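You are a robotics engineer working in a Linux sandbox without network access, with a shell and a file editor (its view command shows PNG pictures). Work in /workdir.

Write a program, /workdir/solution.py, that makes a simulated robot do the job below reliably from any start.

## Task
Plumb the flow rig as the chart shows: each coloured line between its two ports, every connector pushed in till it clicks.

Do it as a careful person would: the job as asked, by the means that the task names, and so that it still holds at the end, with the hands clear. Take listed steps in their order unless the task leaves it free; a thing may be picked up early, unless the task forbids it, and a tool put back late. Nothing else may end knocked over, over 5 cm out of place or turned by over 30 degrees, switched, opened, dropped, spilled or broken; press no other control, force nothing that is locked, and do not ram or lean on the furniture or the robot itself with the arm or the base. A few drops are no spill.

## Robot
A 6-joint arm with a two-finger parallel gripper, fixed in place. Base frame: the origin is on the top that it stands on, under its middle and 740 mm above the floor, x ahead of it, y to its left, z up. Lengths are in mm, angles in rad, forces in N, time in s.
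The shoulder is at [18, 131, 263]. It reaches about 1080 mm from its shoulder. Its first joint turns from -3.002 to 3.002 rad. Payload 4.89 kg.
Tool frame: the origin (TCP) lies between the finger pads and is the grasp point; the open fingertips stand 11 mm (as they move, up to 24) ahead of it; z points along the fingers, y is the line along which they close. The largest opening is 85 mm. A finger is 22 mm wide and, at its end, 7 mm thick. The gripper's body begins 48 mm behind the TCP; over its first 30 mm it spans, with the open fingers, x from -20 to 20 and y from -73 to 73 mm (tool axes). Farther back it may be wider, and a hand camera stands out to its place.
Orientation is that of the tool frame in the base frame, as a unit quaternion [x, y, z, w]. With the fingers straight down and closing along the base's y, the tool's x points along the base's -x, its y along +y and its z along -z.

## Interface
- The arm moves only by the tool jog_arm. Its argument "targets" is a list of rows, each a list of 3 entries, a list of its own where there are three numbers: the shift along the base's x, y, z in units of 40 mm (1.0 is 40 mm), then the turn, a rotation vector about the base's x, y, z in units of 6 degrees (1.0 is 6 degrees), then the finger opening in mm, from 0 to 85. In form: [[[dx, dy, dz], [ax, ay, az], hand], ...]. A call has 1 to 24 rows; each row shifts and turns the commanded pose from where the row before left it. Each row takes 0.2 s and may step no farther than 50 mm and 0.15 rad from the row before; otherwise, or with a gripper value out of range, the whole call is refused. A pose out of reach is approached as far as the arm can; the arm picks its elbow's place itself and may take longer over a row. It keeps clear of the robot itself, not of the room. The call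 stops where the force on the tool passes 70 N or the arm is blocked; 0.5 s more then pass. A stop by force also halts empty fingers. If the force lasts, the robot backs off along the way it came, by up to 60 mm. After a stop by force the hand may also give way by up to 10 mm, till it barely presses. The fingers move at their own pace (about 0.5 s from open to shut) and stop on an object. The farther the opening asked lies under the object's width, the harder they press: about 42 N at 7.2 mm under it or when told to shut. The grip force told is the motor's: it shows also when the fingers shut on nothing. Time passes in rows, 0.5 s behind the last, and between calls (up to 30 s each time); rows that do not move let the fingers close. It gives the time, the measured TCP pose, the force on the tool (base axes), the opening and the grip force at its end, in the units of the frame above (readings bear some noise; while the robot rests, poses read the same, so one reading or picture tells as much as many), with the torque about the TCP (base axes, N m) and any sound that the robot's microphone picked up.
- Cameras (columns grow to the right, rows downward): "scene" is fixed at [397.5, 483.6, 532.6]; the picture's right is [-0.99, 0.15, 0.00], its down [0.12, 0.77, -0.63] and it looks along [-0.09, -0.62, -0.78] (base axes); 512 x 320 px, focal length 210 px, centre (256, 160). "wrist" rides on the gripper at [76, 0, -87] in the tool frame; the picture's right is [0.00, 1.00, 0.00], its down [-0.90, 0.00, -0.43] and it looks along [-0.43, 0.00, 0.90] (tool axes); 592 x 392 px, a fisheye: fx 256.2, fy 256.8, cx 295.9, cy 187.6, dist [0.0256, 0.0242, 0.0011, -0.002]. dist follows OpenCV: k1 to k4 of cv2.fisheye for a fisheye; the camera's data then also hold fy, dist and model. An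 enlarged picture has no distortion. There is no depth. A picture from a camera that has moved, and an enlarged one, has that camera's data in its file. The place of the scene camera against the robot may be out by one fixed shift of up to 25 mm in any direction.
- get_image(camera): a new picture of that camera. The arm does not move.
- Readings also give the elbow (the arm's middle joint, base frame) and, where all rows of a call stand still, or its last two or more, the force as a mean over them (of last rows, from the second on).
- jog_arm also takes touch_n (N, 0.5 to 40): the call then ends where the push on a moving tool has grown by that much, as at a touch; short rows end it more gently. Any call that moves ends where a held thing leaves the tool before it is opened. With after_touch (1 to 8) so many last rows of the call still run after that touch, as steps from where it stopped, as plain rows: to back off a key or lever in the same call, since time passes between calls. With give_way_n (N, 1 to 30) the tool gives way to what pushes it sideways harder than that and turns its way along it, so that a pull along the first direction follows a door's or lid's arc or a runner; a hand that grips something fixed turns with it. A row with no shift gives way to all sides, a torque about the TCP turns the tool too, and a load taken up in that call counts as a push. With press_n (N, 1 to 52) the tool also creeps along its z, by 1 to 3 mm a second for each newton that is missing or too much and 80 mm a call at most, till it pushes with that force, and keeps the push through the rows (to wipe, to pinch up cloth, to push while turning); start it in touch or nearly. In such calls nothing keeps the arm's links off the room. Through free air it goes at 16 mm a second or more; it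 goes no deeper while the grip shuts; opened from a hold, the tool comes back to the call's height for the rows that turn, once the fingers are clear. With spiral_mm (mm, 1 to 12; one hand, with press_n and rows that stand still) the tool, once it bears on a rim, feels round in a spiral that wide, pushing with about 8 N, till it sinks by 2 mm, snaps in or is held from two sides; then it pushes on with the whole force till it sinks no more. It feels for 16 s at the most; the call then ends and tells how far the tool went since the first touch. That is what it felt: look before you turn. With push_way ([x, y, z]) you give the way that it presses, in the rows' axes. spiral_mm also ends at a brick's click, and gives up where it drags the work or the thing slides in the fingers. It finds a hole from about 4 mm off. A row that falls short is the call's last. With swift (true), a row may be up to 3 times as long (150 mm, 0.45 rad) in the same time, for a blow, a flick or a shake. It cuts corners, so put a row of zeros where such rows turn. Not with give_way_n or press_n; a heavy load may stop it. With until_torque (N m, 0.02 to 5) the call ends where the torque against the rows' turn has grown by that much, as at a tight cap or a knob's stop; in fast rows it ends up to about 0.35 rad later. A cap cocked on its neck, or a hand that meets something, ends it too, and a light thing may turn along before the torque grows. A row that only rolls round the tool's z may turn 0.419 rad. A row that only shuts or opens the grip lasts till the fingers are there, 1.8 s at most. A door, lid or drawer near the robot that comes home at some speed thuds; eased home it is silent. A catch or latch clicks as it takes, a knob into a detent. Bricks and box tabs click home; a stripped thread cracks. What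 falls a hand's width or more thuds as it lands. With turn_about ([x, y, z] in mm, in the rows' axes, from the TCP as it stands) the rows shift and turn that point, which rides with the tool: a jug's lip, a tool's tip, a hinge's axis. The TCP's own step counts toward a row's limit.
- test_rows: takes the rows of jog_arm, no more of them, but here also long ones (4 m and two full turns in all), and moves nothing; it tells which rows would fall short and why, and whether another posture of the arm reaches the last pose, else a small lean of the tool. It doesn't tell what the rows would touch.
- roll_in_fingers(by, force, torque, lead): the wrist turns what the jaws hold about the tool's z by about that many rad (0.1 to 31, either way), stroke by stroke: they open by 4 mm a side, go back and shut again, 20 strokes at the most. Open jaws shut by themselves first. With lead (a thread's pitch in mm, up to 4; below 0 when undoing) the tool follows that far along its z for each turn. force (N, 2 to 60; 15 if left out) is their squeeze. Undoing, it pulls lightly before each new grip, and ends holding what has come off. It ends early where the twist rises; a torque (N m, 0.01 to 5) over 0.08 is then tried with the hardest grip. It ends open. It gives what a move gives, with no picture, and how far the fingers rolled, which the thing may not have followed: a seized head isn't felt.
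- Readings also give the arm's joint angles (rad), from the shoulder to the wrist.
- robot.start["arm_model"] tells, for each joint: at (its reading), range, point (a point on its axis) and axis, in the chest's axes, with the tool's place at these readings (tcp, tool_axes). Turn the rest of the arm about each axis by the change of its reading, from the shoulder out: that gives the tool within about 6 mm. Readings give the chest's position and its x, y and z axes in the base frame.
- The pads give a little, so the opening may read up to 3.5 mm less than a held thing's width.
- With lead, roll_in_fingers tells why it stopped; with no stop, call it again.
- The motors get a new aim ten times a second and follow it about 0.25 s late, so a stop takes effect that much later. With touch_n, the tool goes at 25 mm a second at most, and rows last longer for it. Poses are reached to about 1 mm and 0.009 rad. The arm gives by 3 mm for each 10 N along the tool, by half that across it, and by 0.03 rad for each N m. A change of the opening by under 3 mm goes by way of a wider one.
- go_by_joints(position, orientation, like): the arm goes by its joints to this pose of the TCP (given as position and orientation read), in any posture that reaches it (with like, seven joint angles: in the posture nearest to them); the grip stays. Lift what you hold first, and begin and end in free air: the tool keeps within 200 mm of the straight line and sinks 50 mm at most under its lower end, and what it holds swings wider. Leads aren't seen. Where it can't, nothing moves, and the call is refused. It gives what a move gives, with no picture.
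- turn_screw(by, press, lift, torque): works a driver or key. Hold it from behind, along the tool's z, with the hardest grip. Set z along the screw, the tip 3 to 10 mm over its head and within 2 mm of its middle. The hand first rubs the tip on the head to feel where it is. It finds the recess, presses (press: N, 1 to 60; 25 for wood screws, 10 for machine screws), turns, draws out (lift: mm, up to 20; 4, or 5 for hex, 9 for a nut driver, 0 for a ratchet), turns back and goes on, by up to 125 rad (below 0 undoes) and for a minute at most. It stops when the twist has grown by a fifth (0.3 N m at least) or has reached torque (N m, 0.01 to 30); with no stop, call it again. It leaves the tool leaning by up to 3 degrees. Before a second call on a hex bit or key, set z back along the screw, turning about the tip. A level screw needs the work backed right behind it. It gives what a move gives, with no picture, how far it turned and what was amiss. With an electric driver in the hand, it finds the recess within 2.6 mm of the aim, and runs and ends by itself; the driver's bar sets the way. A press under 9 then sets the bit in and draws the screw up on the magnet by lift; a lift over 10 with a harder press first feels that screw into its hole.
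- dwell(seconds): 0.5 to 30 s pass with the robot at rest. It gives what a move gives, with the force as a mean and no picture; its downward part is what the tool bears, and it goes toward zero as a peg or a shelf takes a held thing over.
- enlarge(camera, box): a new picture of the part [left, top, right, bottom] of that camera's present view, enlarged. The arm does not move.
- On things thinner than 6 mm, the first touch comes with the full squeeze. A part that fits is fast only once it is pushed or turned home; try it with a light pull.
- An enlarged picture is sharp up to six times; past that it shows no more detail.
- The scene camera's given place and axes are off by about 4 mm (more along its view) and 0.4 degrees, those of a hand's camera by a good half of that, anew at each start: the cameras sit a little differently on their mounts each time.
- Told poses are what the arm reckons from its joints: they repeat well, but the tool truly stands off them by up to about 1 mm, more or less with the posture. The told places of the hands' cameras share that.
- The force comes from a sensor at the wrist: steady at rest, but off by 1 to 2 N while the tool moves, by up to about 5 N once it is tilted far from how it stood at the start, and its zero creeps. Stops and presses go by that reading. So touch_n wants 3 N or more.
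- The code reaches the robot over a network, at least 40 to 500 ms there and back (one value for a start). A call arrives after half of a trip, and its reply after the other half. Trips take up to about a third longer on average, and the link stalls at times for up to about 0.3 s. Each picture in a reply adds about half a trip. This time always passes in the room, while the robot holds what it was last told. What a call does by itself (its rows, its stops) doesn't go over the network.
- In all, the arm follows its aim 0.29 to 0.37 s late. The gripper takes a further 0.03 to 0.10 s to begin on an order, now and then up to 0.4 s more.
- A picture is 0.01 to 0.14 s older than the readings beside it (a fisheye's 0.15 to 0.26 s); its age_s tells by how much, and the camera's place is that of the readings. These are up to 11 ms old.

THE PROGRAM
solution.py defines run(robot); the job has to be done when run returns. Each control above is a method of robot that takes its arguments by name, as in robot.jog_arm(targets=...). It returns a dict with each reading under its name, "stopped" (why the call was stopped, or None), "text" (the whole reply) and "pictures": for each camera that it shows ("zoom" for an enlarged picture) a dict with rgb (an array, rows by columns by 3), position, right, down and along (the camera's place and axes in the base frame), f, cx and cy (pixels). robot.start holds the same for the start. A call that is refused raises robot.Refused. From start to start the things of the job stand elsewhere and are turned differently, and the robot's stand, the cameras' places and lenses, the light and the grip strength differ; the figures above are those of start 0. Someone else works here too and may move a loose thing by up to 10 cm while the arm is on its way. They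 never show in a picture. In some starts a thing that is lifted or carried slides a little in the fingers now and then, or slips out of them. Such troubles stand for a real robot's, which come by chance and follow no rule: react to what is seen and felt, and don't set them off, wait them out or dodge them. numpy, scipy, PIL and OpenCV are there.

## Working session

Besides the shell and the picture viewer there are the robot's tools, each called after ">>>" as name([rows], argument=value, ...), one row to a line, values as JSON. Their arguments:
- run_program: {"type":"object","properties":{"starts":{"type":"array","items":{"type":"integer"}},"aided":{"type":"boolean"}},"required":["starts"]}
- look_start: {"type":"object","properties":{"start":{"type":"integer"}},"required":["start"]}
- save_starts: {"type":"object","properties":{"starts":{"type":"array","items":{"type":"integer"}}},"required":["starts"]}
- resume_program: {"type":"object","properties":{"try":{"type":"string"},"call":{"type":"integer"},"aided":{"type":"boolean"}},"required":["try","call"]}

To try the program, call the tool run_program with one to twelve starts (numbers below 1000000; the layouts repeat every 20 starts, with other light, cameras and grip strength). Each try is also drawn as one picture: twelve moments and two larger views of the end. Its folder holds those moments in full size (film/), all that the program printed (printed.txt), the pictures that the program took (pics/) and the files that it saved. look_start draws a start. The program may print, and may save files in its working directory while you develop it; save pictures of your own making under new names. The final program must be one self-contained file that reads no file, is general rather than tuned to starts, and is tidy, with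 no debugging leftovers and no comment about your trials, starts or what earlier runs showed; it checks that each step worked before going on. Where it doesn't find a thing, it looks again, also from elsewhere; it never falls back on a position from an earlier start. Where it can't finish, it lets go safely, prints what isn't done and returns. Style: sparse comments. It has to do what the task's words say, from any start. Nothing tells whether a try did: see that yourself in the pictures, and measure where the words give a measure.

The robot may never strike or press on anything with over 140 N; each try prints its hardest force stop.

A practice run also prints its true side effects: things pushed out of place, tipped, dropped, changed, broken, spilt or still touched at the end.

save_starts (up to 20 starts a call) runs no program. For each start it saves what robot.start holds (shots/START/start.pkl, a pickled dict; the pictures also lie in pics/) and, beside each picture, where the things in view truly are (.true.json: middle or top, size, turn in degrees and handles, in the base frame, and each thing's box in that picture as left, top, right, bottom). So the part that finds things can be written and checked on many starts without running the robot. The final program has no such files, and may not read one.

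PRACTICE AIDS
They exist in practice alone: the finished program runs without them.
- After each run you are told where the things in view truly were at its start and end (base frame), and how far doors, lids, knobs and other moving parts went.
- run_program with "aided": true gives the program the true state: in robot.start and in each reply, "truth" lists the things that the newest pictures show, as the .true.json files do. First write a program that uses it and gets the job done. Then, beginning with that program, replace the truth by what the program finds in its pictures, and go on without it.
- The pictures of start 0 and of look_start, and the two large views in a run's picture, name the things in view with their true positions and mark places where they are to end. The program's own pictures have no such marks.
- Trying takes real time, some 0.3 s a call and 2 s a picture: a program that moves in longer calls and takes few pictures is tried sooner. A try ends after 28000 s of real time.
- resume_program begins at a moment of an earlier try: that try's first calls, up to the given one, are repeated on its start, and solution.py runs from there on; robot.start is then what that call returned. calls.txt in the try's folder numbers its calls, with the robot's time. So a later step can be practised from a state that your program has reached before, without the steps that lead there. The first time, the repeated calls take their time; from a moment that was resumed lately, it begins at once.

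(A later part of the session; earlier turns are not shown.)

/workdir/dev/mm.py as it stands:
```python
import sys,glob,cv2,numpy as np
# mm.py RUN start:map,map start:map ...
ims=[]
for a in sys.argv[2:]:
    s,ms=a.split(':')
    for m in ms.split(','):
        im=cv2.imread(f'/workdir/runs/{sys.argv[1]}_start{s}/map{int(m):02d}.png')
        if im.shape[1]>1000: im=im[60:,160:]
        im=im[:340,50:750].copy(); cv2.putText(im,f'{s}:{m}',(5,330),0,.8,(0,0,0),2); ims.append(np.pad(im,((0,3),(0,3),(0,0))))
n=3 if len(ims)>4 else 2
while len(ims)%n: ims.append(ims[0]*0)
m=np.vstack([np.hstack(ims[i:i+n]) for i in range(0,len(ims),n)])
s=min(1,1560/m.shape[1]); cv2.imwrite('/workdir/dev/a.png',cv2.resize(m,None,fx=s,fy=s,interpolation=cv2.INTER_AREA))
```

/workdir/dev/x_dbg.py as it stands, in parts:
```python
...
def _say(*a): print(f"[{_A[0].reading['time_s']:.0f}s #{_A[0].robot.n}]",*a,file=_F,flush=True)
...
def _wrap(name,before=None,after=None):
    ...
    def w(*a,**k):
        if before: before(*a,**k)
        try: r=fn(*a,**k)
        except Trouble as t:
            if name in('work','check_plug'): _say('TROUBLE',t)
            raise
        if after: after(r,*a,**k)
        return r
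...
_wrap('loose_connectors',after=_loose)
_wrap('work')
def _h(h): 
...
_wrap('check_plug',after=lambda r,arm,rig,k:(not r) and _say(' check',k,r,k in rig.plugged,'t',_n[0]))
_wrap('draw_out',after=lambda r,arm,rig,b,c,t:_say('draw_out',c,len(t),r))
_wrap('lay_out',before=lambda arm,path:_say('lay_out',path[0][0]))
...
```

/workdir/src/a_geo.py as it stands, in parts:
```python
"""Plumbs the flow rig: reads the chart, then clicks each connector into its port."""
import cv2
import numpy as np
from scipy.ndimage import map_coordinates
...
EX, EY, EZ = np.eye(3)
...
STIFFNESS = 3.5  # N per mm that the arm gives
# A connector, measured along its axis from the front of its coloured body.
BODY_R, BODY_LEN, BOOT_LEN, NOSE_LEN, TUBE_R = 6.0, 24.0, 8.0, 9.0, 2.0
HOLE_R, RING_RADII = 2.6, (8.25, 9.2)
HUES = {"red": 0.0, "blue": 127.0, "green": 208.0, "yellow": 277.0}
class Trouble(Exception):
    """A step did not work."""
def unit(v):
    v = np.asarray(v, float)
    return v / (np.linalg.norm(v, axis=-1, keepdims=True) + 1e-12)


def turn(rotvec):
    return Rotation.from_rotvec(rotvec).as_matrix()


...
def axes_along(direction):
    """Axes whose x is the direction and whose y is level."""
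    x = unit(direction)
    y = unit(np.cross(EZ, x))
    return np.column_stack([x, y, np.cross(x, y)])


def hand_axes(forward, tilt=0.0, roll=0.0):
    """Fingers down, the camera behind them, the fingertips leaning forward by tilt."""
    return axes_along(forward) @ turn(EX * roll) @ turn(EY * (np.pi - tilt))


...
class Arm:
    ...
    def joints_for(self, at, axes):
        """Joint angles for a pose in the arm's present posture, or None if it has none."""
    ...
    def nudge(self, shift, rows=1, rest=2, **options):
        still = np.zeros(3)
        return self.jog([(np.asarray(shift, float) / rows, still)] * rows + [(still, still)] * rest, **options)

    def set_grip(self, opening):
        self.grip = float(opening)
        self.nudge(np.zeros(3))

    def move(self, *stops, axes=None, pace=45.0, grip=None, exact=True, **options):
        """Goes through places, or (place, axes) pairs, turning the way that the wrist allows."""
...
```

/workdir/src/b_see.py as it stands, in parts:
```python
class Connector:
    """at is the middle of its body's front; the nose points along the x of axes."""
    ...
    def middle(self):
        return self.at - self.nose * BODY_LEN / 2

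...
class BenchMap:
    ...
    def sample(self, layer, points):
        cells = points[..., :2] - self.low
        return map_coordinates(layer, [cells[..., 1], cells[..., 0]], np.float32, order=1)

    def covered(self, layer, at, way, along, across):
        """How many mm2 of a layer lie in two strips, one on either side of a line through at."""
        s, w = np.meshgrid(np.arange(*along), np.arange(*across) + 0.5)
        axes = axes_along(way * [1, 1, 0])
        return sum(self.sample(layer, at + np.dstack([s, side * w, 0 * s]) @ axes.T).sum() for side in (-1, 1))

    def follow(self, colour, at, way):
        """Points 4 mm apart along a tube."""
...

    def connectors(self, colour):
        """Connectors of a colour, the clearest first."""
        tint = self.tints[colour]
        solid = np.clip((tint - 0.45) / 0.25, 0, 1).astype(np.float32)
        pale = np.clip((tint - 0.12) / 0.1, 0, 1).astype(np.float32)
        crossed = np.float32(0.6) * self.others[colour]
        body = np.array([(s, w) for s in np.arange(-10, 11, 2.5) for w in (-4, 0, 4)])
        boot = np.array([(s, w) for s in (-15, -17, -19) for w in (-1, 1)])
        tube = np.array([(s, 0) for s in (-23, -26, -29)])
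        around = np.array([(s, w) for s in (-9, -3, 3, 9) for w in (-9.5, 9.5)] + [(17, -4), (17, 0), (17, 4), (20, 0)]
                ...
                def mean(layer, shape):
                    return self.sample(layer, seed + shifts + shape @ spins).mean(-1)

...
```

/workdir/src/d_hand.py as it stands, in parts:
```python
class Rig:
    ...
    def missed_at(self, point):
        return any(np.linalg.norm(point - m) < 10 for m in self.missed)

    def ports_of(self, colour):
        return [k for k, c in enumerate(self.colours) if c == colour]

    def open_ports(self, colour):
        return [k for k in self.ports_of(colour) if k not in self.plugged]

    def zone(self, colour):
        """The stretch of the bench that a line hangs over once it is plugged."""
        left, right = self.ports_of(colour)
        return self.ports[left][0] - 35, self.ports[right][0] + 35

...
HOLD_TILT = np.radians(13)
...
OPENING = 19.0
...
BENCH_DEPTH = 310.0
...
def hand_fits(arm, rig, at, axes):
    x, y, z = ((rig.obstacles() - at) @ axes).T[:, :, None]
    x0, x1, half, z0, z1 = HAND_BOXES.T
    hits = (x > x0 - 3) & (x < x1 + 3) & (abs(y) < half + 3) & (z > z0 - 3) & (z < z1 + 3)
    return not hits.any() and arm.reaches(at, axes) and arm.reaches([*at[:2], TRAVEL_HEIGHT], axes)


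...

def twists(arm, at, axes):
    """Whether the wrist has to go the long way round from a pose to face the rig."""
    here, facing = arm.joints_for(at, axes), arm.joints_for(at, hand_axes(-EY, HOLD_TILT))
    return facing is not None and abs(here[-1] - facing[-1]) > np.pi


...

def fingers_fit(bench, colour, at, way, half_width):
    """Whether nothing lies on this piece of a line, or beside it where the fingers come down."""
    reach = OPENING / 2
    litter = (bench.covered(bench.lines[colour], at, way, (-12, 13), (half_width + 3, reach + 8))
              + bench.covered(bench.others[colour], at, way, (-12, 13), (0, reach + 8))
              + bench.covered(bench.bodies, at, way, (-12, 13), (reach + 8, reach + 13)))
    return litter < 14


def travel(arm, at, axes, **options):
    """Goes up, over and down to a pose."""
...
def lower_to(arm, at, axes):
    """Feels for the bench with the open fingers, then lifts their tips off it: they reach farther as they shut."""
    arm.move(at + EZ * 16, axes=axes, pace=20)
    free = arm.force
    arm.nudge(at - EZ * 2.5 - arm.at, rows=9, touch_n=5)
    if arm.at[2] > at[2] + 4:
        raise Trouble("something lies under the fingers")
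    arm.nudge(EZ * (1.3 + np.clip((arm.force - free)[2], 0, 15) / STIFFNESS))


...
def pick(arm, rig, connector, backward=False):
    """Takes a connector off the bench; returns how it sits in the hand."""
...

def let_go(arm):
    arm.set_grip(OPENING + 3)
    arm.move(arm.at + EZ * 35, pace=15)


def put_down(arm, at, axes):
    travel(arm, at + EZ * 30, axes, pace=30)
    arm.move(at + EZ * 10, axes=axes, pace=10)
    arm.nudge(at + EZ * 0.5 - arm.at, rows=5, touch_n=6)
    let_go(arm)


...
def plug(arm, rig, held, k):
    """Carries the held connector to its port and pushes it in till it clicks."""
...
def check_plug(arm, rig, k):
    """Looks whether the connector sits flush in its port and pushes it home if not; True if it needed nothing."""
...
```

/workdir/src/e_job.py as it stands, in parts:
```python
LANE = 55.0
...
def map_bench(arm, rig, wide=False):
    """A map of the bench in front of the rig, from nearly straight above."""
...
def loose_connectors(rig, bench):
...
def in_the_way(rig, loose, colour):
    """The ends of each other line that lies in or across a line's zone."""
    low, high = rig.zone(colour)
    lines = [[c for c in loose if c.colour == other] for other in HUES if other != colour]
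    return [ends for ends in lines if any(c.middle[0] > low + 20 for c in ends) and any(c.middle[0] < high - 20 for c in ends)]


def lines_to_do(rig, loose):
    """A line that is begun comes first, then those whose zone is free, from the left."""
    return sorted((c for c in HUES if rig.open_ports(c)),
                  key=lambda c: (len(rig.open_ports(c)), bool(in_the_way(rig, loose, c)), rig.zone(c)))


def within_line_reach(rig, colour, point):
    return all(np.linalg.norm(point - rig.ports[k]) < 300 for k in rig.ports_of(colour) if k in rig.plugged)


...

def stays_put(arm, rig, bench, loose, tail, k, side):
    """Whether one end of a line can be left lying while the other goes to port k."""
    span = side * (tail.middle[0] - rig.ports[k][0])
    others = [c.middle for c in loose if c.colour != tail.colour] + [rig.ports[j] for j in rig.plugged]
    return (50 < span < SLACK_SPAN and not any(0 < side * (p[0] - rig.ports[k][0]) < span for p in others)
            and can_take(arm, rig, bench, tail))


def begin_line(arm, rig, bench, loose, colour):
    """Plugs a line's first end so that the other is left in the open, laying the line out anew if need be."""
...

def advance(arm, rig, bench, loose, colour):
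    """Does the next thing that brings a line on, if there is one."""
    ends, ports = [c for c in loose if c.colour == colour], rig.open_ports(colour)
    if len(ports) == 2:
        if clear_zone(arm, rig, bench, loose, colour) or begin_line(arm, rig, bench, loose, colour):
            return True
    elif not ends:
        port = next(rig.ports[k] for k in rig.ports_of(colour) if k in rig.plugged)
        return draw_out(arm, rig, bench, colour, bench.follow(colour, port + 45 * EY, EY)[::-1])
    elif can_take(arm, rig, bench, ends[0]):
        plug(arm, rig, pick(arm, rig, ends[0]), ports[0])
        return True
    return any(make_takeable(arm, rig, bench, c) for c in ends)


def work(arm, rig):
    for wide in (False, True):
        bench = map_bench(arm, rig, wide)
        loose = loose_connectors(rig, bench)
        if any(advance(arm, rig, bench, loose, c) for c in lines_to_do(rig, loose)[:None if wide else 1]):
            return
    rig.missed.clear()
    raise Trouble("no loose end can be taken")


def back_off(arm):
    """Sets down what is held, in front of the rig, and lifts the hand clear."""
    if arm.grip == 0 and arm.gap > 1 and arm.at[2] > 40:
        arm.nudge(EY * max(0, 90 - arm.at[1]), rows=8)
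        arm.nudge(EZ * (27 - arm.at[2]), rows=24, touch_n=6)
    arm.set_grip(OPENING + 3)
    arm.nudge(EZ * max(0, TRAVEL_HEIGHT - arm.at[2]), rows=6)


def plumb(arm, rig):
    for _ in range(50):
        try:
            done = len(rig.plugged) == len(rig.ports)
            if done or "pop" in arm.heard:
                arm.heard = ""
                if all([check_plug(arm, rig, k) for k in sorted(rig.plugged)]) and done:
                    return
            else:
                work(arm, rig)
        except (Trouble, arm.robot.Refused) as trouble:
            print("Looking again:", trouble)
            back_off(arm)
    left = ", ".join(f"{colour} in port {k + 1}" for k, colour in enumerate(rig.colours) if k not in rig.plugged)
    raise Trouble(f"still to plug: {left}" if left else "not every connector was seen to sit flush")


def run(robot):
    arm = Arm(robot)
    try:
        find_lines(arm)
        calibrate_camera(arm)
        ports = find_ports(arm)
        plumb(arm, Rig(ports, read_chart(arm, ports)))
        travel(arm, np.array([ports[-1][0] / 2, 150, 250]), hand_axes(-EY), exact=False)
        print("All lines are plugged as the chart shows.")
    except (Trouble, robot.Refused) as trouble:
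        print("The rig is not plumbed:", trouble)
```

View /workdir/dev/a.png

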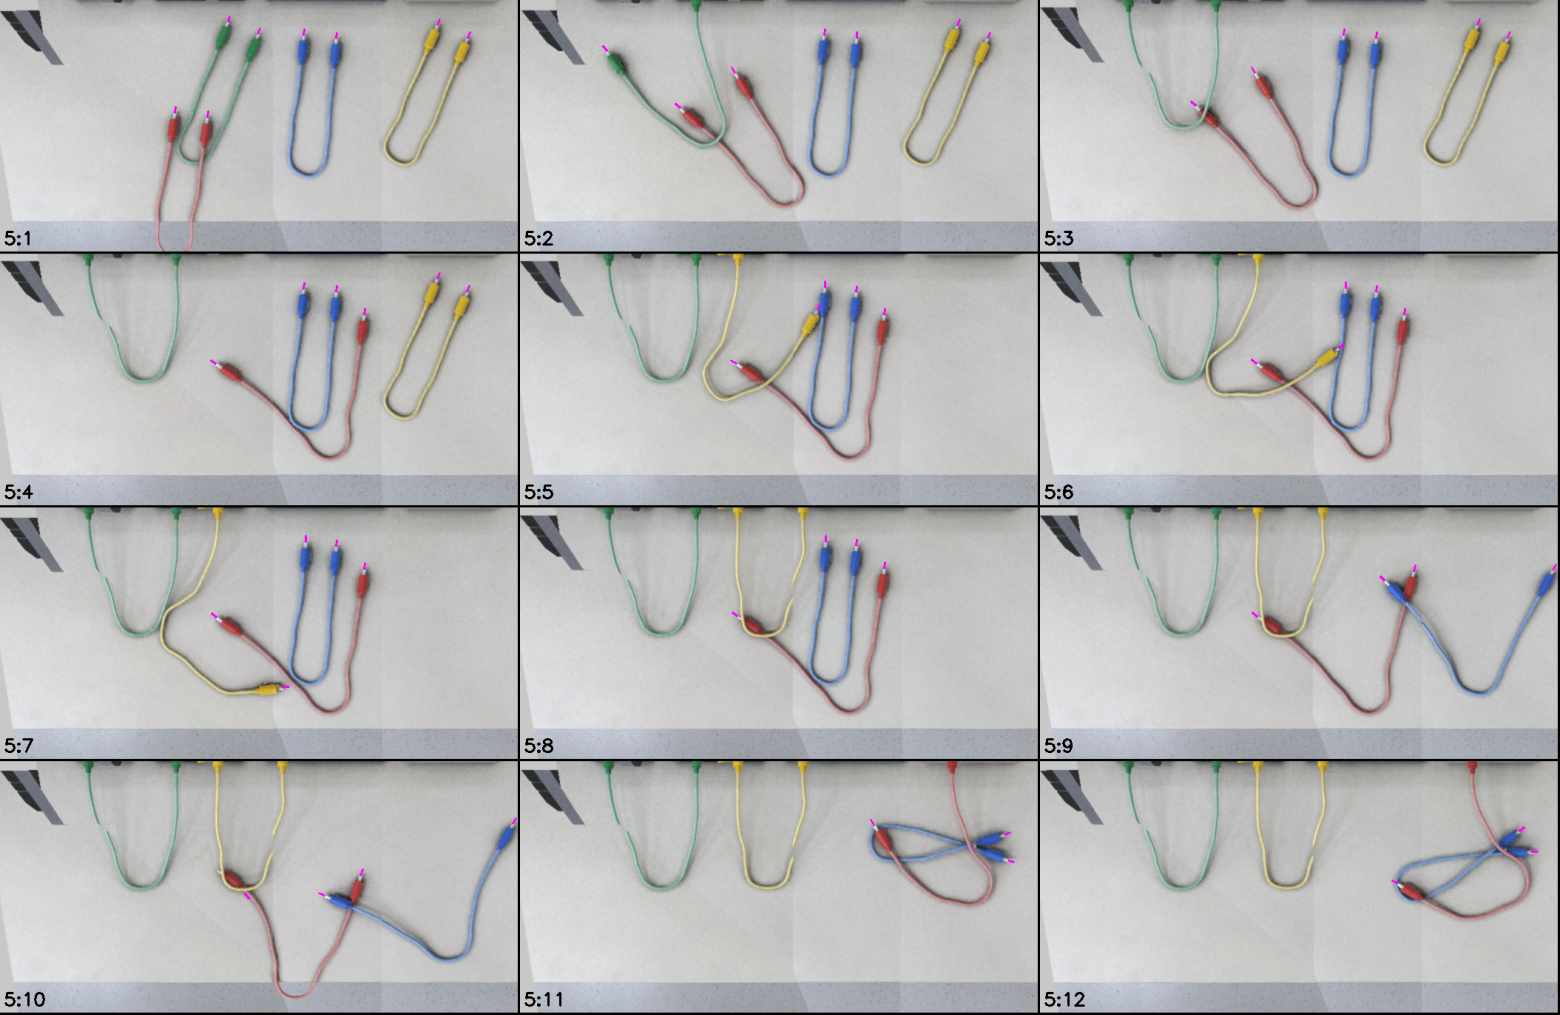

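```bash
cd /workdir && sed -n 1,140p runs/021_start5/debug.txt | cut -c1-220; sed -n 5780,5830p runs/021_start5/replies.txt | cut -c1-250
```

```text
[39s #46] rig [ 80.1 236.6   0. ] 44.9 ggyyrbrb [ 0.5 -1.5  1.4]
[48s #54] map1 R(93,173,-81d) R(137,180,-82d) B(269,68,-84d) B(312,73,-84d) G(160,49,-69d) G(201,65,-69d) Y(443,53,-67d) Y(484,70,-67d)
[48s #54] pick G(201,65,-69d) 
[54s #58]  close G(201,66,-69d) z 6.8 pitch -2 fit 0.95 (False, 0, 0)
[60s #62]  low [0.6 0.4 1.2] [-0.   0.2  0. ]
[62s #64]  held [ 0.9  0.1 -1.4] pitch 1.7 fit 1.00 gap 12.0 t 11
[62s #64] lay_out [ 14.7  25.  410. ]
[75s #67] plug 1
[86s #74]  feel [ 0.2  0.  -0. ] [ 0.2 -0.  -1. ] pitch 1.4 fit 1.00 t 14
[98s #81]  depth 9.4 ['snap'] [ 0.1 -9.2 -0.1]
[110s #91] map2 R(92,160,-139d) R(161,116,-121d) B(313,73,-84d) B(269,68,-84d) G(-11,86,-125d) Y(443,53,-67d) Y(484,71,-67d)
[110s #91] pick G(-11,86,-125d) 
[116s #95]  close G(-9,86,-125d) z 7.0 pitch -2 fit 0.95 (False, 0, 0)
[123s #99]  low [-0.1  0.1  1.9] [ 0.3  0.2 -0.5]
[124s #101]  held [ 0.1 -0.  -2.2] pitch 1.2 fit 1.00 gap 11.6 t 23
[124s #101] plug 0
[135s #108]  feel [ 0.1 -0.   0. ] [ 0.2 -0.1 -2.3] pitch 0.9 fit 0.95 t 26
[148s #115]  depth 9.4 ['snap'] [-0.2 -9.2 -0.1]
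[160s #125] map3 R(162,116,-121d) R(86,158,-135d) B(313,73,-84d) B(269,68,-84d) Y(443,53,-67d) Y(484,70,-67d)
[160s #125] pick R(162,116,-121d) 
[166s #129]  close R(162,116,-121d) z 6.3 pitch -1 fit 0.97 (False, 0, 0)
[172s #133]  low [ 0.4 -0.1  1.1] [ 0.2  0.2 -0.2]
[174s #135]  held [ 0.9  0.  -1.1] pitch 1.5 fit 1.00 gap 12.0 t 34
[174s #135] put_down [349.8 111.6  25.9]
[193s #148] map4 R(349,104,-82d) R(169,160,-146d) B(269,68,-84d) B(312,73,-84d) Y(443,53,-67d) Y(484,71,-67d)
[193s #148] pick Y(443,53,-67d) 
[199s #152]  close Y(443,54,-67d) z 6.7 pitch -1 fit 0.97 (False, 0, 0)
[206s #156]  low [0.1 0.3 0.9] [ 0.2  0.1 -0.1]
[207s #158]  held [ 1.6  0.1 -0.9] pitch 1.3 fit 1.00 gap 12.0 t 42
[207s #158] lay_out [224.7  25.  410. ]
[221s #161] plug 2
[231s #168]  feel [ 0.6  0.  -0.3] [ 1.1  0.  -0.8] pitch 0.6 fit 1.00 t 45
[243s #175]  depth 9.1 ['snap'] [-0.2 -9.  -0.2]
[255s #185] map5 R(349,104,-82d) R(170,160,-146d) B(270,67,-85d) B(312,73,-84d) Y(252,95,-61d)
[265s #189]  low [-0.3 -0.3  2.1] [-0.3 -0.3 -0.1]
[272s #193] draw_out yellow 90 True
[281s #201] map6 R(349,104,-81d) R(170,160,-146d) B(272,68,-86d) B(313,73,-84d) Y(248,140,-38d)
[292s #205]  low [0.4 0.  2.9] [ 0.  -0.  -0.3]
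[300s #209] draw_out yellow 89 True
[309s #217] map7 R(349,104,-81d) R(170,161,-145d) B(313,73,-84d) B(272,68,-86d) Y(222,246,-7d)
[309s #217] pick Y(222,246,-7d) 
[315s #221]  close Y(221,245,-7d) z 7.3 pitch -2 fit 0.96 (False, 0, 0)
[322s #225]  low [-0.  -0.3 -0.3] [ 0.  -0.   0.1]
[324s #227]  held [0.5 0.1 0.4] pitch 0.9 fit 0.90 gap 12.0 t 62
[324s #227] plug 3
[336s #234]  feel [ 0.1  0.  -0.3] [ 1.8  0.1 -0.5] pitch 1.5 fit 0.86 t 65
[348s #241]  depth 9.1 ['snap'] [-0.2 -9.1  0. ]
[361s #251] map8 R(349,104,-82d) R(171,159,-145d) B(272,68,-86d) B(313,73,-84d)
[361s #251] pick B(313,73,-84d) 
[366s #255]  close B(313,73,-84d) z 6.2 pitch -1 fit 0.83 (False, 0, 0)
[373s #259]  low [-0.   0.3  1.3] [ 0.2  0.4 -0.2]
[374s #261]  held [ 1.3  0.  -1.5] pitch 1.0 fit 1.00 gap 12.0 t 71
[374s #261] put_down [544.8 111.6  25.9]
[394s #274] map9 R(360,106,-74d) R(171,159,-145d) B(544,103,-62d) B(340,114,-134d)
[404s #278]  low [0.  0.4 2.1] [-0.1 -0.  -0.2]
[411s #282] draw_out red 111 True
[420s #290] map10 R(342,174,-73d) R(177,164,48d) B(543,103,-60d) B(318,190,-157d)
[420s #290] pick R(342,174,-73d) 
[426s #294]  close R(342,174,-73d) z 6.5 pitch -5 fit 0.93 (False, 0, 0)
[433s #298]  low [ 0.4 -0.3 -0. ] [-0.2  0.2  0.1]
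[434s #300]  held [ 0.8  0.1 -1. ] pitch -0.2 fit 0.86 gap 12.0 t 81
[434s #300] lay_out [354.8  25.  410. ]
[448s #303] plug 6
[459s #310]  feel [ 0.4  0.  -0.2] [-0.1  0.  -0. ] pitch 5.0 fit 1.00 t 84
[467s #316]  feel [ 0.4  0.  -0.4] [ 0.3  0.  -0.3] pitch 5.3 fit 1.00 t 87
[479s #323]  depth 9.2 ['snap'] [ 0.2 -9.1  0.4]
[490s #333] map11 R(350,105,-122d) B(501,127,20d) B(495,105,-17d)
[501s #337]  low [ 0.  -0.2  3.2] [0.1 0.  0.1]
[508s #341] draw_out red 90 True
[517s #349] map12 R(361,176,-150d) B(492,106,-36d) B(504,123,-2d)
[529s #353]  low [0.1 0.2 2. ] [ 0.2 -0.1  0.2]
[536s #357] draw_out red 90 True
[548s #365] map13 R(402,226,-178d) B(491,104,-43d) B(505,117,-15d)
[548s #365] pick R(402,226,-178d) 
[560s #370]  close R(402,224,-178d) z 6.1 pitch -1 fit 1.00 (False, 0, 0)
[567s #374]  low [0.  0.2 1.5] [ 0.1  0.2 -0.1]
[568s #376]  held [ 0.8  0.  -1.5] pitch 1.3 fit 1.00 gap 11.6 t 98
[568s #376] plug 4
[587s #384]  feel [ 0.4  0.  -0.2] [ 0.  -0.  -1.3] pitch -0.0 fit 1.00 t 101
[599s #391]  depth 9.4 ['snap'] [-0.1 -9.3 -0.1]
[611s #401] map14 B(504,119,-13d) B(491,105,-44d)
[621s #405]  low [0.6 0.  2.2] [0.  0.  0.3]
[629s #409] draw_out blue 90 True
[639s #417] map15 B(429,138,-52d) B(444,148,-25d)
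[649s #421]  low [-0.4  0.   2.2] [ 0.3 -0.1  0.1]
[656s #425] draw_out blue 88 True
[665s #433] map16 B(420,178,-29d) B(402,174,-57d)
[676s #437]  low [0.3 0.4 2.2] [-0.1 -0.3  0.2]
[683s #441] draw_out blue 89 True
[693s #449] map17 B(339,203,-56d) B(359,210,-24d)
[702s #453]  low [0.2 0.4 2.3] [0.3 0.1 0.3]
[710s #457] draw_out blue 87 True
[719s #465] map18 B(307,239,-1d) B(291,227,-31d)
[730s #469]  low [ 0.4 -0.3  2.2] [-0.  -0.   0.1]
[738s #473] draw_out blue 90 True
[749s #481] map19 B(230,210,-17d) B(242,228,17d)
[760s #485]  low [0.5 0.1 2. ] [ 0.2 -0.1 -0.1]
[766s #489] draw_out blue 87 True
[776s #497] map20 B(188,222,-20d) B(203,239,13d)
[787s #501]  low [ 0.3 -0.2  2. ] [ 0.1 -0.   0. ]
[794s #505] draw_out blue 86 True
[805s #513] map21 B(122,226,-6d) B(133,245,23d)
[816s #517]  low [ 0.1 -0.3  2.3] [-0.1 -0.2  0.4]
[823s #521] draw_out blue 86 True
[833s #529] map22 B(78,230,-7d) B(88,249,23d)
[844s #533]  low [0.2 0.3 2. ] [-0.1 -0.3  0.1]
[852s #537] draw_out blue 89 True
[862s #545] map23 B(6,238,-8d) B(18,257,25d)
[873s #549]  low [0.4 0.7 2.1] [-0.1 -0.1  0.3]
[880s #553] draw_out blue 32 True
[891s #561] map24 B(-62,229,6d) B(-52,250,39d)
[891s #561] draw_out blue 13 False
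[904s #566]  low [0.5 0.3 2. ] [-0.2 -0.4 -0. ]
[911s #570] draw_out blue 23 True
[923s #579] map25 B(-113,185,8d) B(-109,208,45d)
[923s #579] draw_out blue 3 False
[923s #579] draw_out blue 7 False
[934s #615] map26 B(-113,185,8d) B(-111,207,44d)
[955s #620]  low [0.6 0.6 0.9] [ 0.1 -0.5  0. ]
[963s #624] draw_out blue 84 True
[980s #633] map27 
[990s #669] map28 B(-167,176,27d) B(-176,157,-4d)
[1006s #673]  low [0.5 0.1 2. ] [-0.3 -0.1  0.2]
[1013s #677] draw_out blue 88 True
[1024s #685] map29 
[1034s #721] map30 B(-242,146,-16d) B(-232,163,14d)
[1049s #725]  low [ 0.7 -0.4  2. ] [-0.3 -0.3  0.2]
[1056s #729] draw_out blue 23 True
[1066s #737] map31 
[1077s #773] map32 B(-320,169,162d) B(-297,181,9d)
[1077s #773] draw_out blue 3 False
[1092s #777]  low [-0.2  0.6  5.1] [-0.2  0.   0. ]
[1100s #781] draw_out blue 10 True
[1110s #789] map33 
[1121s #825] map34 
[1121s #825] TROUBLE no loose end can be taken
[1139s #835] map35 
[1150s #871] map36 
[1150s #871] TROUBLE no loose end can be taken
[1167s #881] map37 
time_s: 954.5
position: [-149.4, 219.8, 26.5]
orientation: [0.726, 0.678, -0.084, 0.08]
contact_force: [0.8, -0.7, -1.0]
ft_torque: [-0.06, 0.1, -0.01]
finger_gap: 19.2
grip_force: 0.3
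joint angles: [1.813, 0.318, 0.0, 2.601, 2.698, 1.501, -2.838]
elbow: [20.8, 127.0, 667.0]
joints allow a turn about the tool's z of: [5.76, -0.175]
chest position: [0.1, 0.2, 262.9]
chest axes: [[1.0, 0.0, 0.0], [0.0, 1.0, -0.0002], [0.0, 0.0002, 1.0]]
stopped in row 10: the force on the tool changed by as much as was asked; the commanded pose now lies on the row's line, as far along as the tool got
#620 jog_arm {'rows': 3, 'sum': [0.0, 0.0, 1.3], 'grip': 19.0}
time_s: 955.2
position: [-149.5, 220.0, 26.3]
orientation: [0.726, 0.678, -0.084, 0.08]
contact_force: [0.4, -0.3, 0.0]
ft_torque: [-0.05, 0.09, 0.0]
finger_gap: 19.2
grip_force: 0.1
joint angles: [1.813, 0.319, 0.0, 2.601, 2.698, 1.501, -2.838]
elbow: [21.0, 128.0, 666.0]
joints allow a turn about the tool's z of: [5.76, -0.175]
chest position: [0.1, 0.1, 262.9]
chest axes: [[1.0, 0.0, 0.0], [0.0, 1.0, 0.0001], [0.0, -0.0001, 1.0]]
stops so far: 1, the hardest at 70 N
stopped in row 1: the force on the tool passed its limit at 70 N (the readings are from after the stop); the commanded pose is now the measured one
#621 jog_arm {'rows': 3, 'sum': [0.0, 0.0, 0.0], 'grip': 0.0}
time_s: 956.7
position: [-149.4, 220.1, 26.7]
orientation: [0.726, 0.678, -0.085, 0.079]
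contact_force: [0.1, -0.3, 1.5]
mean force: [0.17, -0.33, 2.27]
ft_torque: [-0.02, 0.07, 0.02]
finger_gap: 2.4
grip_force: 24.9
joint angles: [1.813, 0.318, 0.0, 2.601, 2.698, 1.501, -2.84]
elbow: [21.0, 127.0, 667.0]
joints allow a turn about the tool's z of: [5.76, -0.175]
chest position: [0.1, 0.1, 262.9]
chest axes: [[1.0, 0.0, 0.0], [0.0, 1.0, 0.0], [0.0, 0.0, 1.0]]
stops so far: 1, the hardest at 70 N
#622 jog_arm {'rows': 12, 'sum': [-39.2, -59.6, 1.7], 'grip': 0.0}
time_s: 959.8
position: [-189.3, 160.9, 27.9]
orientation: [0.8, 0.589, -0.091, 0.068]
contact_force: [0.2, 0.2, 0.1]
mean force: [0.28, 0.09, 0.01]
ft_torque: [-0.09, 0.08, 0.02]
finger_gap: 2.4
```

```bash
cd /workdir && python3 dev/mm.py 021 5:13,14,15,16,17,18,19,20,21,22,23,24
```

```text
(no output)
```

View /workdir/dev/a.png

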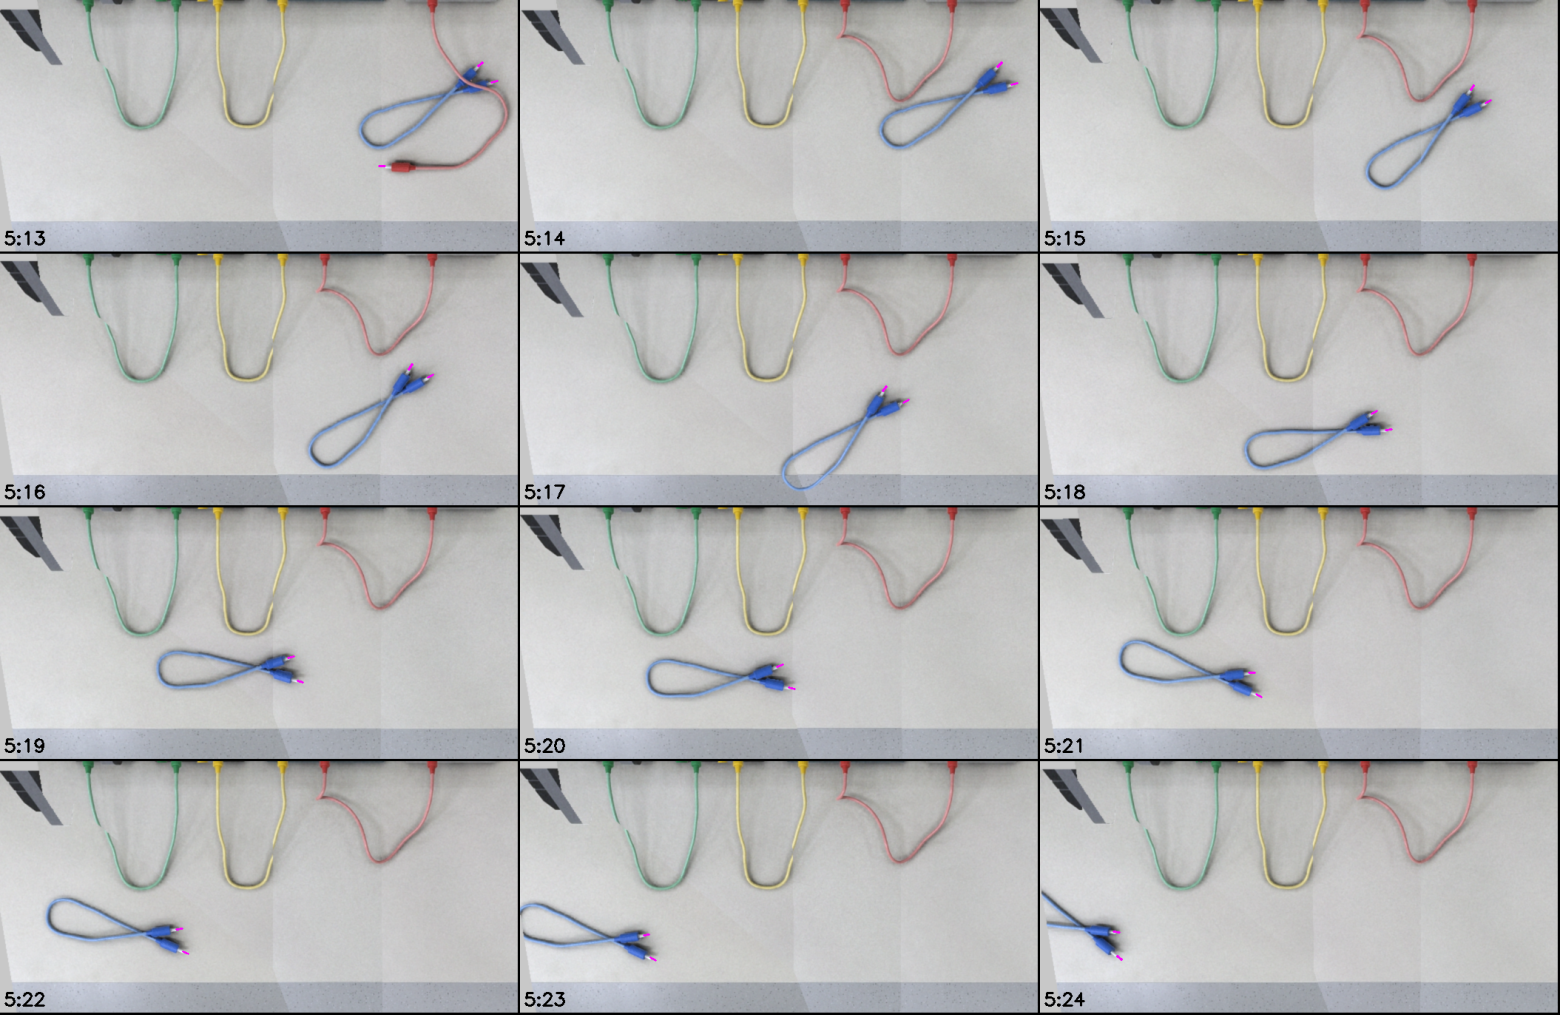

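```bash
cd /workdir && cat > dev/low.py <<'E'
import re,glob,sys,numpy as np
rows=[]
for f in sorted(glob.glob(f'runs/{sys.argv[1]}_start*/replies.txt')):
    bl=re.split(r'^#',open(f).read(),flags=re.M)[1:]
    g=lambda b,k:eval(re.search(k+r': (.*)',b).group(1))
    for i,b in enumerate(bl[:-3]):
        h=b.split('\n')[0]
        if "'touch_n': 5," in h and "'rows': 11" in h and "'grip': 19" in h:
            j=i+1
            while j<len(bl) and "'grip': 19" in bl[j].split('\n')[0]: j+=1
            if "'grip': 0.0" not in bl[j].split('\n')[0]: continue
            z=[g(x,'position')[2] for x in (b,bl[j-1],bl[j])]
            rows.append(('changed by as much' in b,z[0],g(b,'contact_force')[2],z[1]-z[0],z[2]-z[1],g(bl[j],'contact_force')[2],g(bl[j],'finger_gap'),j-i-1))
r=np.array(rows,float); np.set_printoptions(suppress=True,precision=1,linewidth=200)
print(len(r),'touched',r[:,0].mean())
for m,n in ((r[:,6]>8,'conn'),(r[:,6]<8,'tube')):
    print(n,m.sum()); print(np.percentile(r[m],[0,5,25,50,75,95,100],axis=0))
E
python3 dev/low.py 021; cat dev/x_quick.py; cat dev/sum.py; cat dev/mk.sh
```

```text
147 touched 0.8435374149659864
conn 121
[[ 0.  24.9 -0.7  0.  -0.1 -1.4 11.5  1. ]
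 [ 0.  25.1 -0.1  0.1 -0.1 -0.9 11.5  1. ]
 [ 1.  25.6  0.4  0.9 -0.1 -0.4 11.7  1. ]
 [ 1.  26.   0.8  1.2  0.   0.  12.   1. ]
 [ 1.  26.2  1.4  2.   0.1  0.2 12.   1. ]
 [ 1.  26.8  3.7  3.1  0.2  0.9 12.1  1. ]
 [ 1.  27.3  4.6  3.3  1.   2.1 12.1  1. ]]
tube 26
[[ 1.  23.7 -1.  -0.2 -0.3 -1.9  2.4  1. ]
 [ 1.  24.3 -0.7  0.7 -0.1 -1.6  2.4  1. ]
 [ 1.  24.5  0.4  0.8  0.  -0.1  2.8  1. ]
 [ 1.  24.6  0.8  1.   0.   0.   2.8  1. ]
 [ 1.  24.7  1.   1.3  0.   0.3  3.2  1. ]
 [ 1.  26.3  1.4  2.1  0.9  1.1  3.5  1. ]
 [ 1.  26.6  2.4  3.1  1.1  1.5  3.6  1. ]]


def _quick(robot):
    arm=Arm(robot)
    c1=robot.start['pictures']['scene']['position']
    P=[t for t in robot.start['truth'] if 'connector' in t['name']]
    cfg=1 if np.mean([t['centre'][1] for t in P])<150 else 2
    F=(475,-138,0) if cfg==1 else (81.3,236.6,45)
    arm.frame=np.array([F[0],F[1],0.]),turn(EZ*np.radians(F[2]))
    arm.move([*arm.at[:2],330]); arm.move([230,170,250],axes=hand_axes(-EY)); arm.calibrate()
    names=dict(g='green',y='yellow',r='red',b='blue')
    return arm,Rig([np.array([u,0,45.]) for u in(0,105,155,250,300,350,445,495)],[names[c] for c in 'ggyyrbrb'])
def _truth(arm,colour,note,cam='scene'):
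    r=arm.robot.get_image(camera=cam)
    out=[]
    for t in r['truth']:
        if t['name'].startswith(colour) and 'connector' in t['name']:
            out.append(f"{(np.array(t['centre'])-arm.frame[0])@arm.frame[1]} yaw {t['yaw']} tilt {t['tilt']}")
    _say(note,'hand',arm.at,'F',arm.force,' | '.join(out))
import re,glob,sys
for f in sorted(glob.glob(f'/workdir/runs/{sys.argv[1]}_start*/debug.txt'),key=lambda d:int(d.split('start')[1].split('/')[0])):
    s=f.split('start')[1].split('/')[0]
    if len(sys.argv)>2 and s not in sys.argv[2:]: continue
    out=[];m=0
    for l in open(f):
        t,l=l.split('] ',1); l=l.strip()
        if l.startswith('map'): m=l.split()[0][3:]
        elif l.startswith('pick'): out.append(f'{m}:'+l[5:].replace('d)',')').replace(' backward','b'))
        elif l.startswith('plug'): out.append('>'+l[5:])
        elif l.startswith('put_down'): out.append('v')
        elif l.startswith('lay_out'): out.append('L'+str(round(float(l.split('[')[1].split()[0]))))
        elif l.startswith('depth'):
            if 'snap' not in l or float(l.split()[1])<8: out.append('!'+l)
        elif l.startswith('feel None'): out.append('!feel')
        elif l.startswith(('close','held','low','feel','rig')): pass
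        elif l.startswith('DONE'): out.append('DONE'+t.split()[0][1:])
        else: out.append(f'{{{m}:'+l[:70].replace('TROUBLE ','!').replace('; the commanded pose is','')+'}')
    print(s,' '.join(out))
#!/bin/bash
cd /workdir; cat src/*.py > dev/lib.py; cat src/*.py $@ > solution.py; python3 -c "import ast;ast.parse(open('solution.py').read())"
```

```bash
cd /workdir && cp -r src src_v021 && python3 - <<'E'
import re
p='src/d_hand.py'; s=open(p).read()
s=s.replace('''    arm.nudge(EZ * (1.3 + np.clip((arm.force - free)[2], 0, 15) / STIFFNESS))
''','''    clear = arm.at[2] + 1.3
    arm.nudge(EZ * (1.3 + np.clip((arm.force - free)[2], 0, 15) / STIFFNESS))
    for _ in range(2):
        if arm.at[2] < clear - 0.4:
            arm.nudge(EZ * (clear - arm.at[2]))
''')
old=s[s.index('def twists('):s.index('def fingers_fit(')]
new='''def pinch_pose(point, way, tilt):
    """Where the hand stands to pinch a tube that lies along way."""
    axes = hand_axes(way, tilt)
    return point * [1, 1, 0] - axes @ [11 * np.sign(tilt), 0, 23.5], axes


def twists(arm, pose, goal):
    """Whether the wrist has to go the long way round between two poses, which winds the tube up."""
    here, there = arm.joints_for(*pose), arm.joints_for(*goal)
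    return there is not None and abs(here[-1] - there[-1]) > np.pi


def grip_style(arm, rig, connector, backward=False):
    """The plainest (backward, yaw, roll) with which the hand can take the connector and turn it to the rig."""
    facing = hand_axes(EY if backward else -EY, HOLD_TILT)
    for yaw, roll in ((0, 0), (0.15, 0), (-0.15, 0), (0, 0.1), (0, -0.1), (0, 0.2), (0, -0.2)):
        at, axes = grip_pose(connector, backward, yaw, roll)
        if hand_fits(arm, rig, at, axes) and not twists(arm, (at, axes), (at, facing)):
            return backward, yaw, roll
    return None


'''
s=s.replace(old,new)
old=s[s.index('def let_go('):s.index('def put_down(')]
s=s.replace(old,'''def pinch(arm, rig, point, at, axes):
    """Takes hold of a tube on the bench."""
    rig.missed.append(point)
    travel(arm, at + EZ * 45, axes, grip=OPENING)
    lower_to(arm, at, axes)
    arm.set_grip(0)
    if not 0.5 < arm.gap < 2 * TUBE_R + 1.5:
        raise Trouble("the fingers did not close on the tube")
    rig.missed.pop()


'''+old)
open(p,'w').write(s)

p='src/a_geo.py'; s=open(p).read()
s=s.replace('''BODY_R, BODY_LEN, BOOT_LEN, NOSE_LEN, TUBE_R = 6.0, 24.0, 8.0, 9.0, 2.0
''','''BODY_R, BODY_LEN, BOOT_LEN, NOSE_LEN = 6.0, 24.0, 8.0, 9.0
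TUBE_R, TUBE_LEN = 2.0, 330.0
''')
open(p,'w').write(s)

p='src/b_see.py'; s=open(p).read()
s=s.replace('''    def connectors(self, colour):
''','''    def tube_of(self, connector):
        return self.follow(connector.colour, connector.at - connector.nose * (BODY_LEN + BOOT_LEN), -connector.nose)

    def stray_tube(self, colour):
        """The longest stretch of a line whose connectors are hidden, from where it goes out of sight."""
        seeds = np.argwhere(self.lines[colour])[::40, ::-1] + self.low
        tubes = (self.follow(colour, np.append(seed, 0), way) for seed in seeds[seeds[:, 1] > 45][:40] for way in (EX, EY, -EX, -EY))
        return max(tubes, key=len, default=np.zeros((0, 3)))[::-1]

    def lain_on(self, colour, points):
        return np.any(self.sample(self.others[colour], points) > 0.5)

    def connectors(self, colour):
''')
open(p,'w').write(s)

p='src/e_job.py'; s=open(p).read()
old=s[s.index('def within_line_reach('):s.index('def stays_put(')]
new='''def slack(rig, colour, point):
    """How much of a line's tube is to spare on the way from its plugged end to the point."""
    return TUBE_LEN - max((np.linalg.norm(point - rig.ports[k] - (BODY_LEN + BOOT_LEN) * EY)
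                           for k in rig.ports_of(colour) if k in rig.plugged), default=-np.inf)


def room_for(rig, bench, spot):
    """Whether a connector could lie there and be taken again."""
    litter = (bench.covered(bench.others[spot.colour], spot.middle, spot.nose, (-30, 22), (0, 21))
              + bench.covered(bench.bodies, spot.middle, spot.nose, (-30, 28), (0, 28)))
    legs = all(abs(spot.middle[0] - rig.ports[k][0]) > 30 or spot.middle[1] > 140 for k in rig.plugged)
    return litter < 10 and legs and 40 < spot.middle[1] < BENCH_DEPTH - 60 and slack(rig, spot.colour, spot.at) > 60


def free_spots(arm, rig, bench, colour, places):
    """Ways to lay a connector down at the first of the places that have room, pointing at the rig if it can."""
    ways = [(rank + 12 * abs(yaw), np.array([x, y, BODY_R]), turn(EZ * yaw) @ -EY)
            for rank, (x, y) in enumerate(places) for yaw in (0, 0.5, -0.5, 1.0, -1.0)]
    spots = (Connector(colour, at + way * BODY_LEN / 2, axes_along(way)) for _, at, way in sorted(ways, key=lambda w: w[0]))
    return list(islice((s for s in spots if room_for(rig, bench, s) and grip_style(arm, rig, s)), 80))


def places_near(rig, colour, point):
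    """Places a short way off, those in front of the line's open port first."""
    home = min((rig.ports[k][:2] + [0, 110] for k in rig.open_ports(colour)), key=lambda p: abs(p[0] - point[0]))
    steps = [np.array([dx, dy]) for dx in range(-160, 161, 20) for dy in range(-160, 161, 20) if np.hypot(dx, dy) > 40]
    return [point[:2] + step for step in sorted(steps, key=lambda s: np.hypot(*(point[:2] + s - home)) + 0.5 * np.hypot(*s))]


def can_take(arm, rig, bench, connector, backward=False):
    return (not rig.missed_at(connector.middle) and grip_style(arm, rig, connector, backward)
            and fingers_fit(bench, connector.colour, connector.middle, connector.nose, BODY_R)
            and not bench.lain_on(connector.colour, bench.tube_of(connector)[:10]))


def carry_by_tube(arm, rig, bench, colour, tube, spots):
    """Lifts an end clear of what it lies against by its tube, traced from that end, and lays it in one of the spots."""
    for i in sorted(range(6, min(len(tube) - 3, 50), 2), key=lambda i: i + 20 * bench.lain_on(colour, tube[max(i - 10, 0):i + 10])):
        ahead, trail = unit(tube[i - 2] - tube[i + 2]), 4 * i + BOOT_LEN + BODY_LEN
        raised = slack(rig, colour, tube[i]) > TUBE_LEN - 90 and np.isfinite(slack(rig, colour, tube[i]))
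        if raised or tube[i][1] > BENCH_DEPTH or rig.missed_at(tube[i]) or not fingers_fit(bench, colour, tube[i], ahead, TUBE_R):
            continue
        grips = [(sign, tilt, pinch_pose(tube[i], sign * ahead, tilt)) for sign in (1, -1) for tilt in (0.0, HOLD_TILT)]
        for spot, (sign, tilt, (at, axes)) in product(spots, [g for g in grips if hand_fits(arm, rig, *g[2])]):
            goal, goal_axes = pinch_pose(spot.at - spot.nose * trail, sign * spot.nose, tilt)
            lift = EZ * max(90, trail + 15)
            descent = [(goal + EZ * 3 + (spot.nose * (trail - 30) + lift) * share, goal_axes) for share in (1, 0.5, 0)]
            path = [(at + lift, axes), *descent]
            if (goal[1] < BENCH_DEPTH - 30 and all(slack(rig, colour, p - 23 * EZ) > 4 * i + 15 for p, _ in path)
                    and all(hand_fits(arm, rig, *pose) for pose in path) and not twists(arm, path[0], path[1])):
                pinch(arm, rig, tube[i], at, axes)
                arm.move(*path, pace=15)
                let_go(arm)
                return True
    return False


def shift(arm, rig, bench, connector, places):
    """Moves an end to the first of the places that has room."""
    spots = free_spots(arm, rig, bench, connector.colour, places)
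    for backward in (b for b in (False, True) if can_take(arm, rig, bench, connector, b)):
        for pose in (grip_pose(spot, backward) for spot in spots):
            if hand_fits(arm, rig, *pose):
                pick(arm, rig, connector, backward)
                put_down(arm, *pose)
                return True
    return carry_by_tube(arm, rig, bench, connector.colour, bench.tube_of(connector), spots)


def clear_zone(arm, rig, bench, loose, colour):
    """Shifts an end of another line out of a line's zone, but not past a third connector.

    A line in the first zone is parked beside the rig. Elsewhere one free end is enough to lift a line out by.
    """
    side = -1 if 0 in rig.ports_of(colour) else 1
    edge = rig.zone(colour)[side > 0]
    for ends in in_the_way(rig, loose, colour):
        if side > 0 and any(c.middle[0] > edge for c in ends):
            continue
        lanes = [(c, edge + side * (10 + LANE * n)) for n, c in enumerate(sorted(ends, key=lambda c: side * c.middle[0]))]
        for connector, lane in reversed(lanes):
            way = side * (lane - connector.middle[0])
            passed = [c for c in loose if c not in ends and 0 < side * (c.middle[0] - connector.middle[0]) < way]
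            places = [(lane + side * step, y) for step in (0, 12, 24, -10) for y in (105, 85, 125, 145, 65)]
            if way > 20 and not passed and shift(arm, rig, bench, connector, places):
                return True
    return False


'''
s=s.replace(old,new)
old=s[s.index('def advance('):s.index('def back_off(')]
new='''def advance(arm, rig, bench, loose, colour):
    """Does the next thing that brings a line on, if there is one."""
    ends, ports = [c for c in loose if c.colour == colour], rig.open_ports(colour)
    if len(ports) == 2:
        if clear_zone(arm, rig, bench, loose, colour) or begin_line(arm, rig, bench, loose, colour):
            return True
    elif ends and can_take(arm, rig, bench, ends[0]):
        plug(arm, rig, pick(arm, rig, ends[0]), ports[0])
        return True
    if ends:
        return any(shift(arm, rig, bench, c, places_near(rig, colour, c.middle)) for c in ends)
    stubs = [bench.follow(colour, rig.ports[k] + 45 * EY, EY)[::-1] for k in rig.ports_of(colour) if k in rig.plugged]
    tube = stubs[0] if stubs else bench.stray_tube(colour)
    return len(tube) > 10 and carry_by_tube(arm, rig, bench, colour, tube, free_spots(arm, rig, bench, colour, places_near(rig, colour, tube[0])))


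def work(arm, rig):
    """Looks over the bench and takes one step; False if there is none to take."""
    for wide in (False, True):
        bench = map_bench(arm, rig, wide)
        loose = loose_connectors(rig, bench)
        if any(advance(arm, rig, bench, loose, c) for c in lines_to_do(rig, loose)[:None if wide else 1]):
            return True
    rig.missed.clear()
    return False


'''
s=s.replace(old,new)
old=s[s.index('def plumb('):s.index('def run(')]
new='''def plumb(arm, rig):
    idle = 0
    for _ in range(60):
        try:
            done = len(rig.plugged) == len(rig.ports)
            if done or "pop" in arm.heard:
                arm.heard = ""
                if all([check_plug(arm, rig, k) for k in sorted(rig.plugged)]) and done:
                    return
            else:
                idle = 0 if work(arm, rig) else idle + 1
        except (Trouble, arm.robot.Refused) as trouble:
            print("Looking again:", trouble)
            back_off(arm)
        if idle == 3:
            break
    left = ", ".join(f"{colour} in port {k + 1}" for k, colour in enumerate(rig.colours) if k not in rig.plugged)
    raise Trouble(f"still to plug: {left}" if left else "not every connector was seen to sit flush")


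'''
s=s.replace(old,new)
open(p,'w').write(s)
p='src/a_geo.py'; s=open(p).read()
s=s.replace('''import cv2
import numpy''','''from itertools import islice, product

import cv2
import numpy''')
open(p,'w').write(s)

p='dev/x_dbg.py'; s=open(p).read()
s=s.replace("_wrap('draw_out',after=lambda r,arm,rig,b,c,t:_say('draw_out',c,len(t),r))",
"_wrap('carry_by_tube',after=lambda r,arm,rig,b,c,t,s:_say('tube',c[0],len(t),len(s),r,arm.at[:2].round() if r else ''))\n_wrap('pinch',before=lambda arm,rig,p,at,axes:_say(' pinch',p[:2]))")
s=s.replace("_wrap('work')","_wrap('work',after=lambda r,*a:r or _say('idle'))")
open(p,'w').write(s)
p='dev/sum.py'; s=open(p).read()
s=s.replace("('close','held','low','feel','rig')","('close','held','low','feel','rig','pinch')")
open(p,'w').write(s)
E
python3 - <<'E'
import re
# tube length from traces in earlier runs
import glob
print([l.split()[-2] for f in glob.glob('/workdir/runs/021_*/debug.txt') for l in open(f) if 'draw_out' in l][:40])
E
cat /workdir/runs/021_start5/calls.txt | sed -n '395,404p' | cut -c1-160
```

```text
['91', '90', '89', '111', '90', '90', '90', '88', '89', '87', '90', '87', '86', '86', '89', '32', '13', '23', '3', '7', '84', '88', '23', '3', '10', '36', '90', '91', '91', '90']
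395 605.3 s enlarge
396 607.2 s jog_arm
397 607.3 s enlarge
398 609.2 s jog_arm
399 609.2 s enlarge
400 611.0 s jog_arm
401 611.0 s enlarge
402 616.3 s jog_arm
403 617.7 s jog_arm
404 620.1 s jog_arm
```

```bash
cd /workdir && python3 - <<'E'
p='src/e_job.py'; s=open(p).read()
old=s[s.index('def slack('):s.index('def room_for(')]
s=s.replace(old,'''def stretch(rig, colour, point):
    """How far the point is from where a line's tube leaves its plugged end; 0 for a line that is loose."""
    return max((np.linalg.norm(point - rig.ports[k] - (BODY_LEN + BOOT_LEN) * EY)
                for k in rig.ports_of(colour) if k in rig.plugged), default=0.0)


''')
s=s.replace("slack(rig, spot.colour, spot.at) > 60","stretch(rig, spot.colour, spot.at) < TUBE_LEN - 60")
s=s.replace("        raised = slack(rig, colour, tube[i]) > TUBE_LEN - 90 and np.isfinite(slack(rig, colour, tube[i]))\n","        raised = 0 < stretch(rig, colour, tube[i]) < 90\n")
s=s.replace("all(slack(rig, colour, p - 23 * EZ) > 4 * i + 15 for p, _ in path)","all(stretch(rig, colour, p - 23 * EZ) < TUBE_LEN - 4 * i - 15 for p, _ in path)")
open(p,'w').write(s)
E
ls dev; cat dev/res.py | head -30; ls shots | head -3
```

```text
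a.png
base.py
fin.py
h.py
lay.py
lib.py
low.py
m.py
m_scene_0.png
m_scene_10.png
m_wrist_0.png
m_wrist_10.png
maps.py
mem.py
mk.sh
mm.py
mont.py
q.pkl
res.py
sum.py
t1.py
t10.py
t11.py
t12.py
t2.py
t3.py
t4.py
t5.py
t6.py
t7.py
t8.py
t9.py
x_dbg.py
x_exp1.py
x_hand.py
x_ins.py
x_log.py
x_quick.py
x_survey.py
import re,glob,sys,collections
T=collections.defaultdict(list)
for f in sorted(glob.glob(f'/workdir/runs/{sys.argv[1]}_start*/debug.txt')):
    s=int(f.split('start')[1].split('/')[0]); off=90 if s%20 in(0,1,3,6,10,12,13,16,18) else 45
    for l in open(f):
        if 'TROUBLE' in l: print(s,l.strip()[:200])
        m=re.search(r'RES (\w+ -?\d+ -?\d+)',l)
        if not m: continue
        for p,yaw in re.findall(r'\[([^\]]*)\] yaw (\S+)',l):
            p=[float(x) for x in p.split()]
            if p[2]<25: T[m[1]].append(f"({p[0]-int(m[1].split()[1]):4.0f},{p[1]:3.0f},{(float(yaw)+off+180)%360-180:4.0f})")
for k,v in T.items(): print(k,' '.join(v))
0
1
10
```

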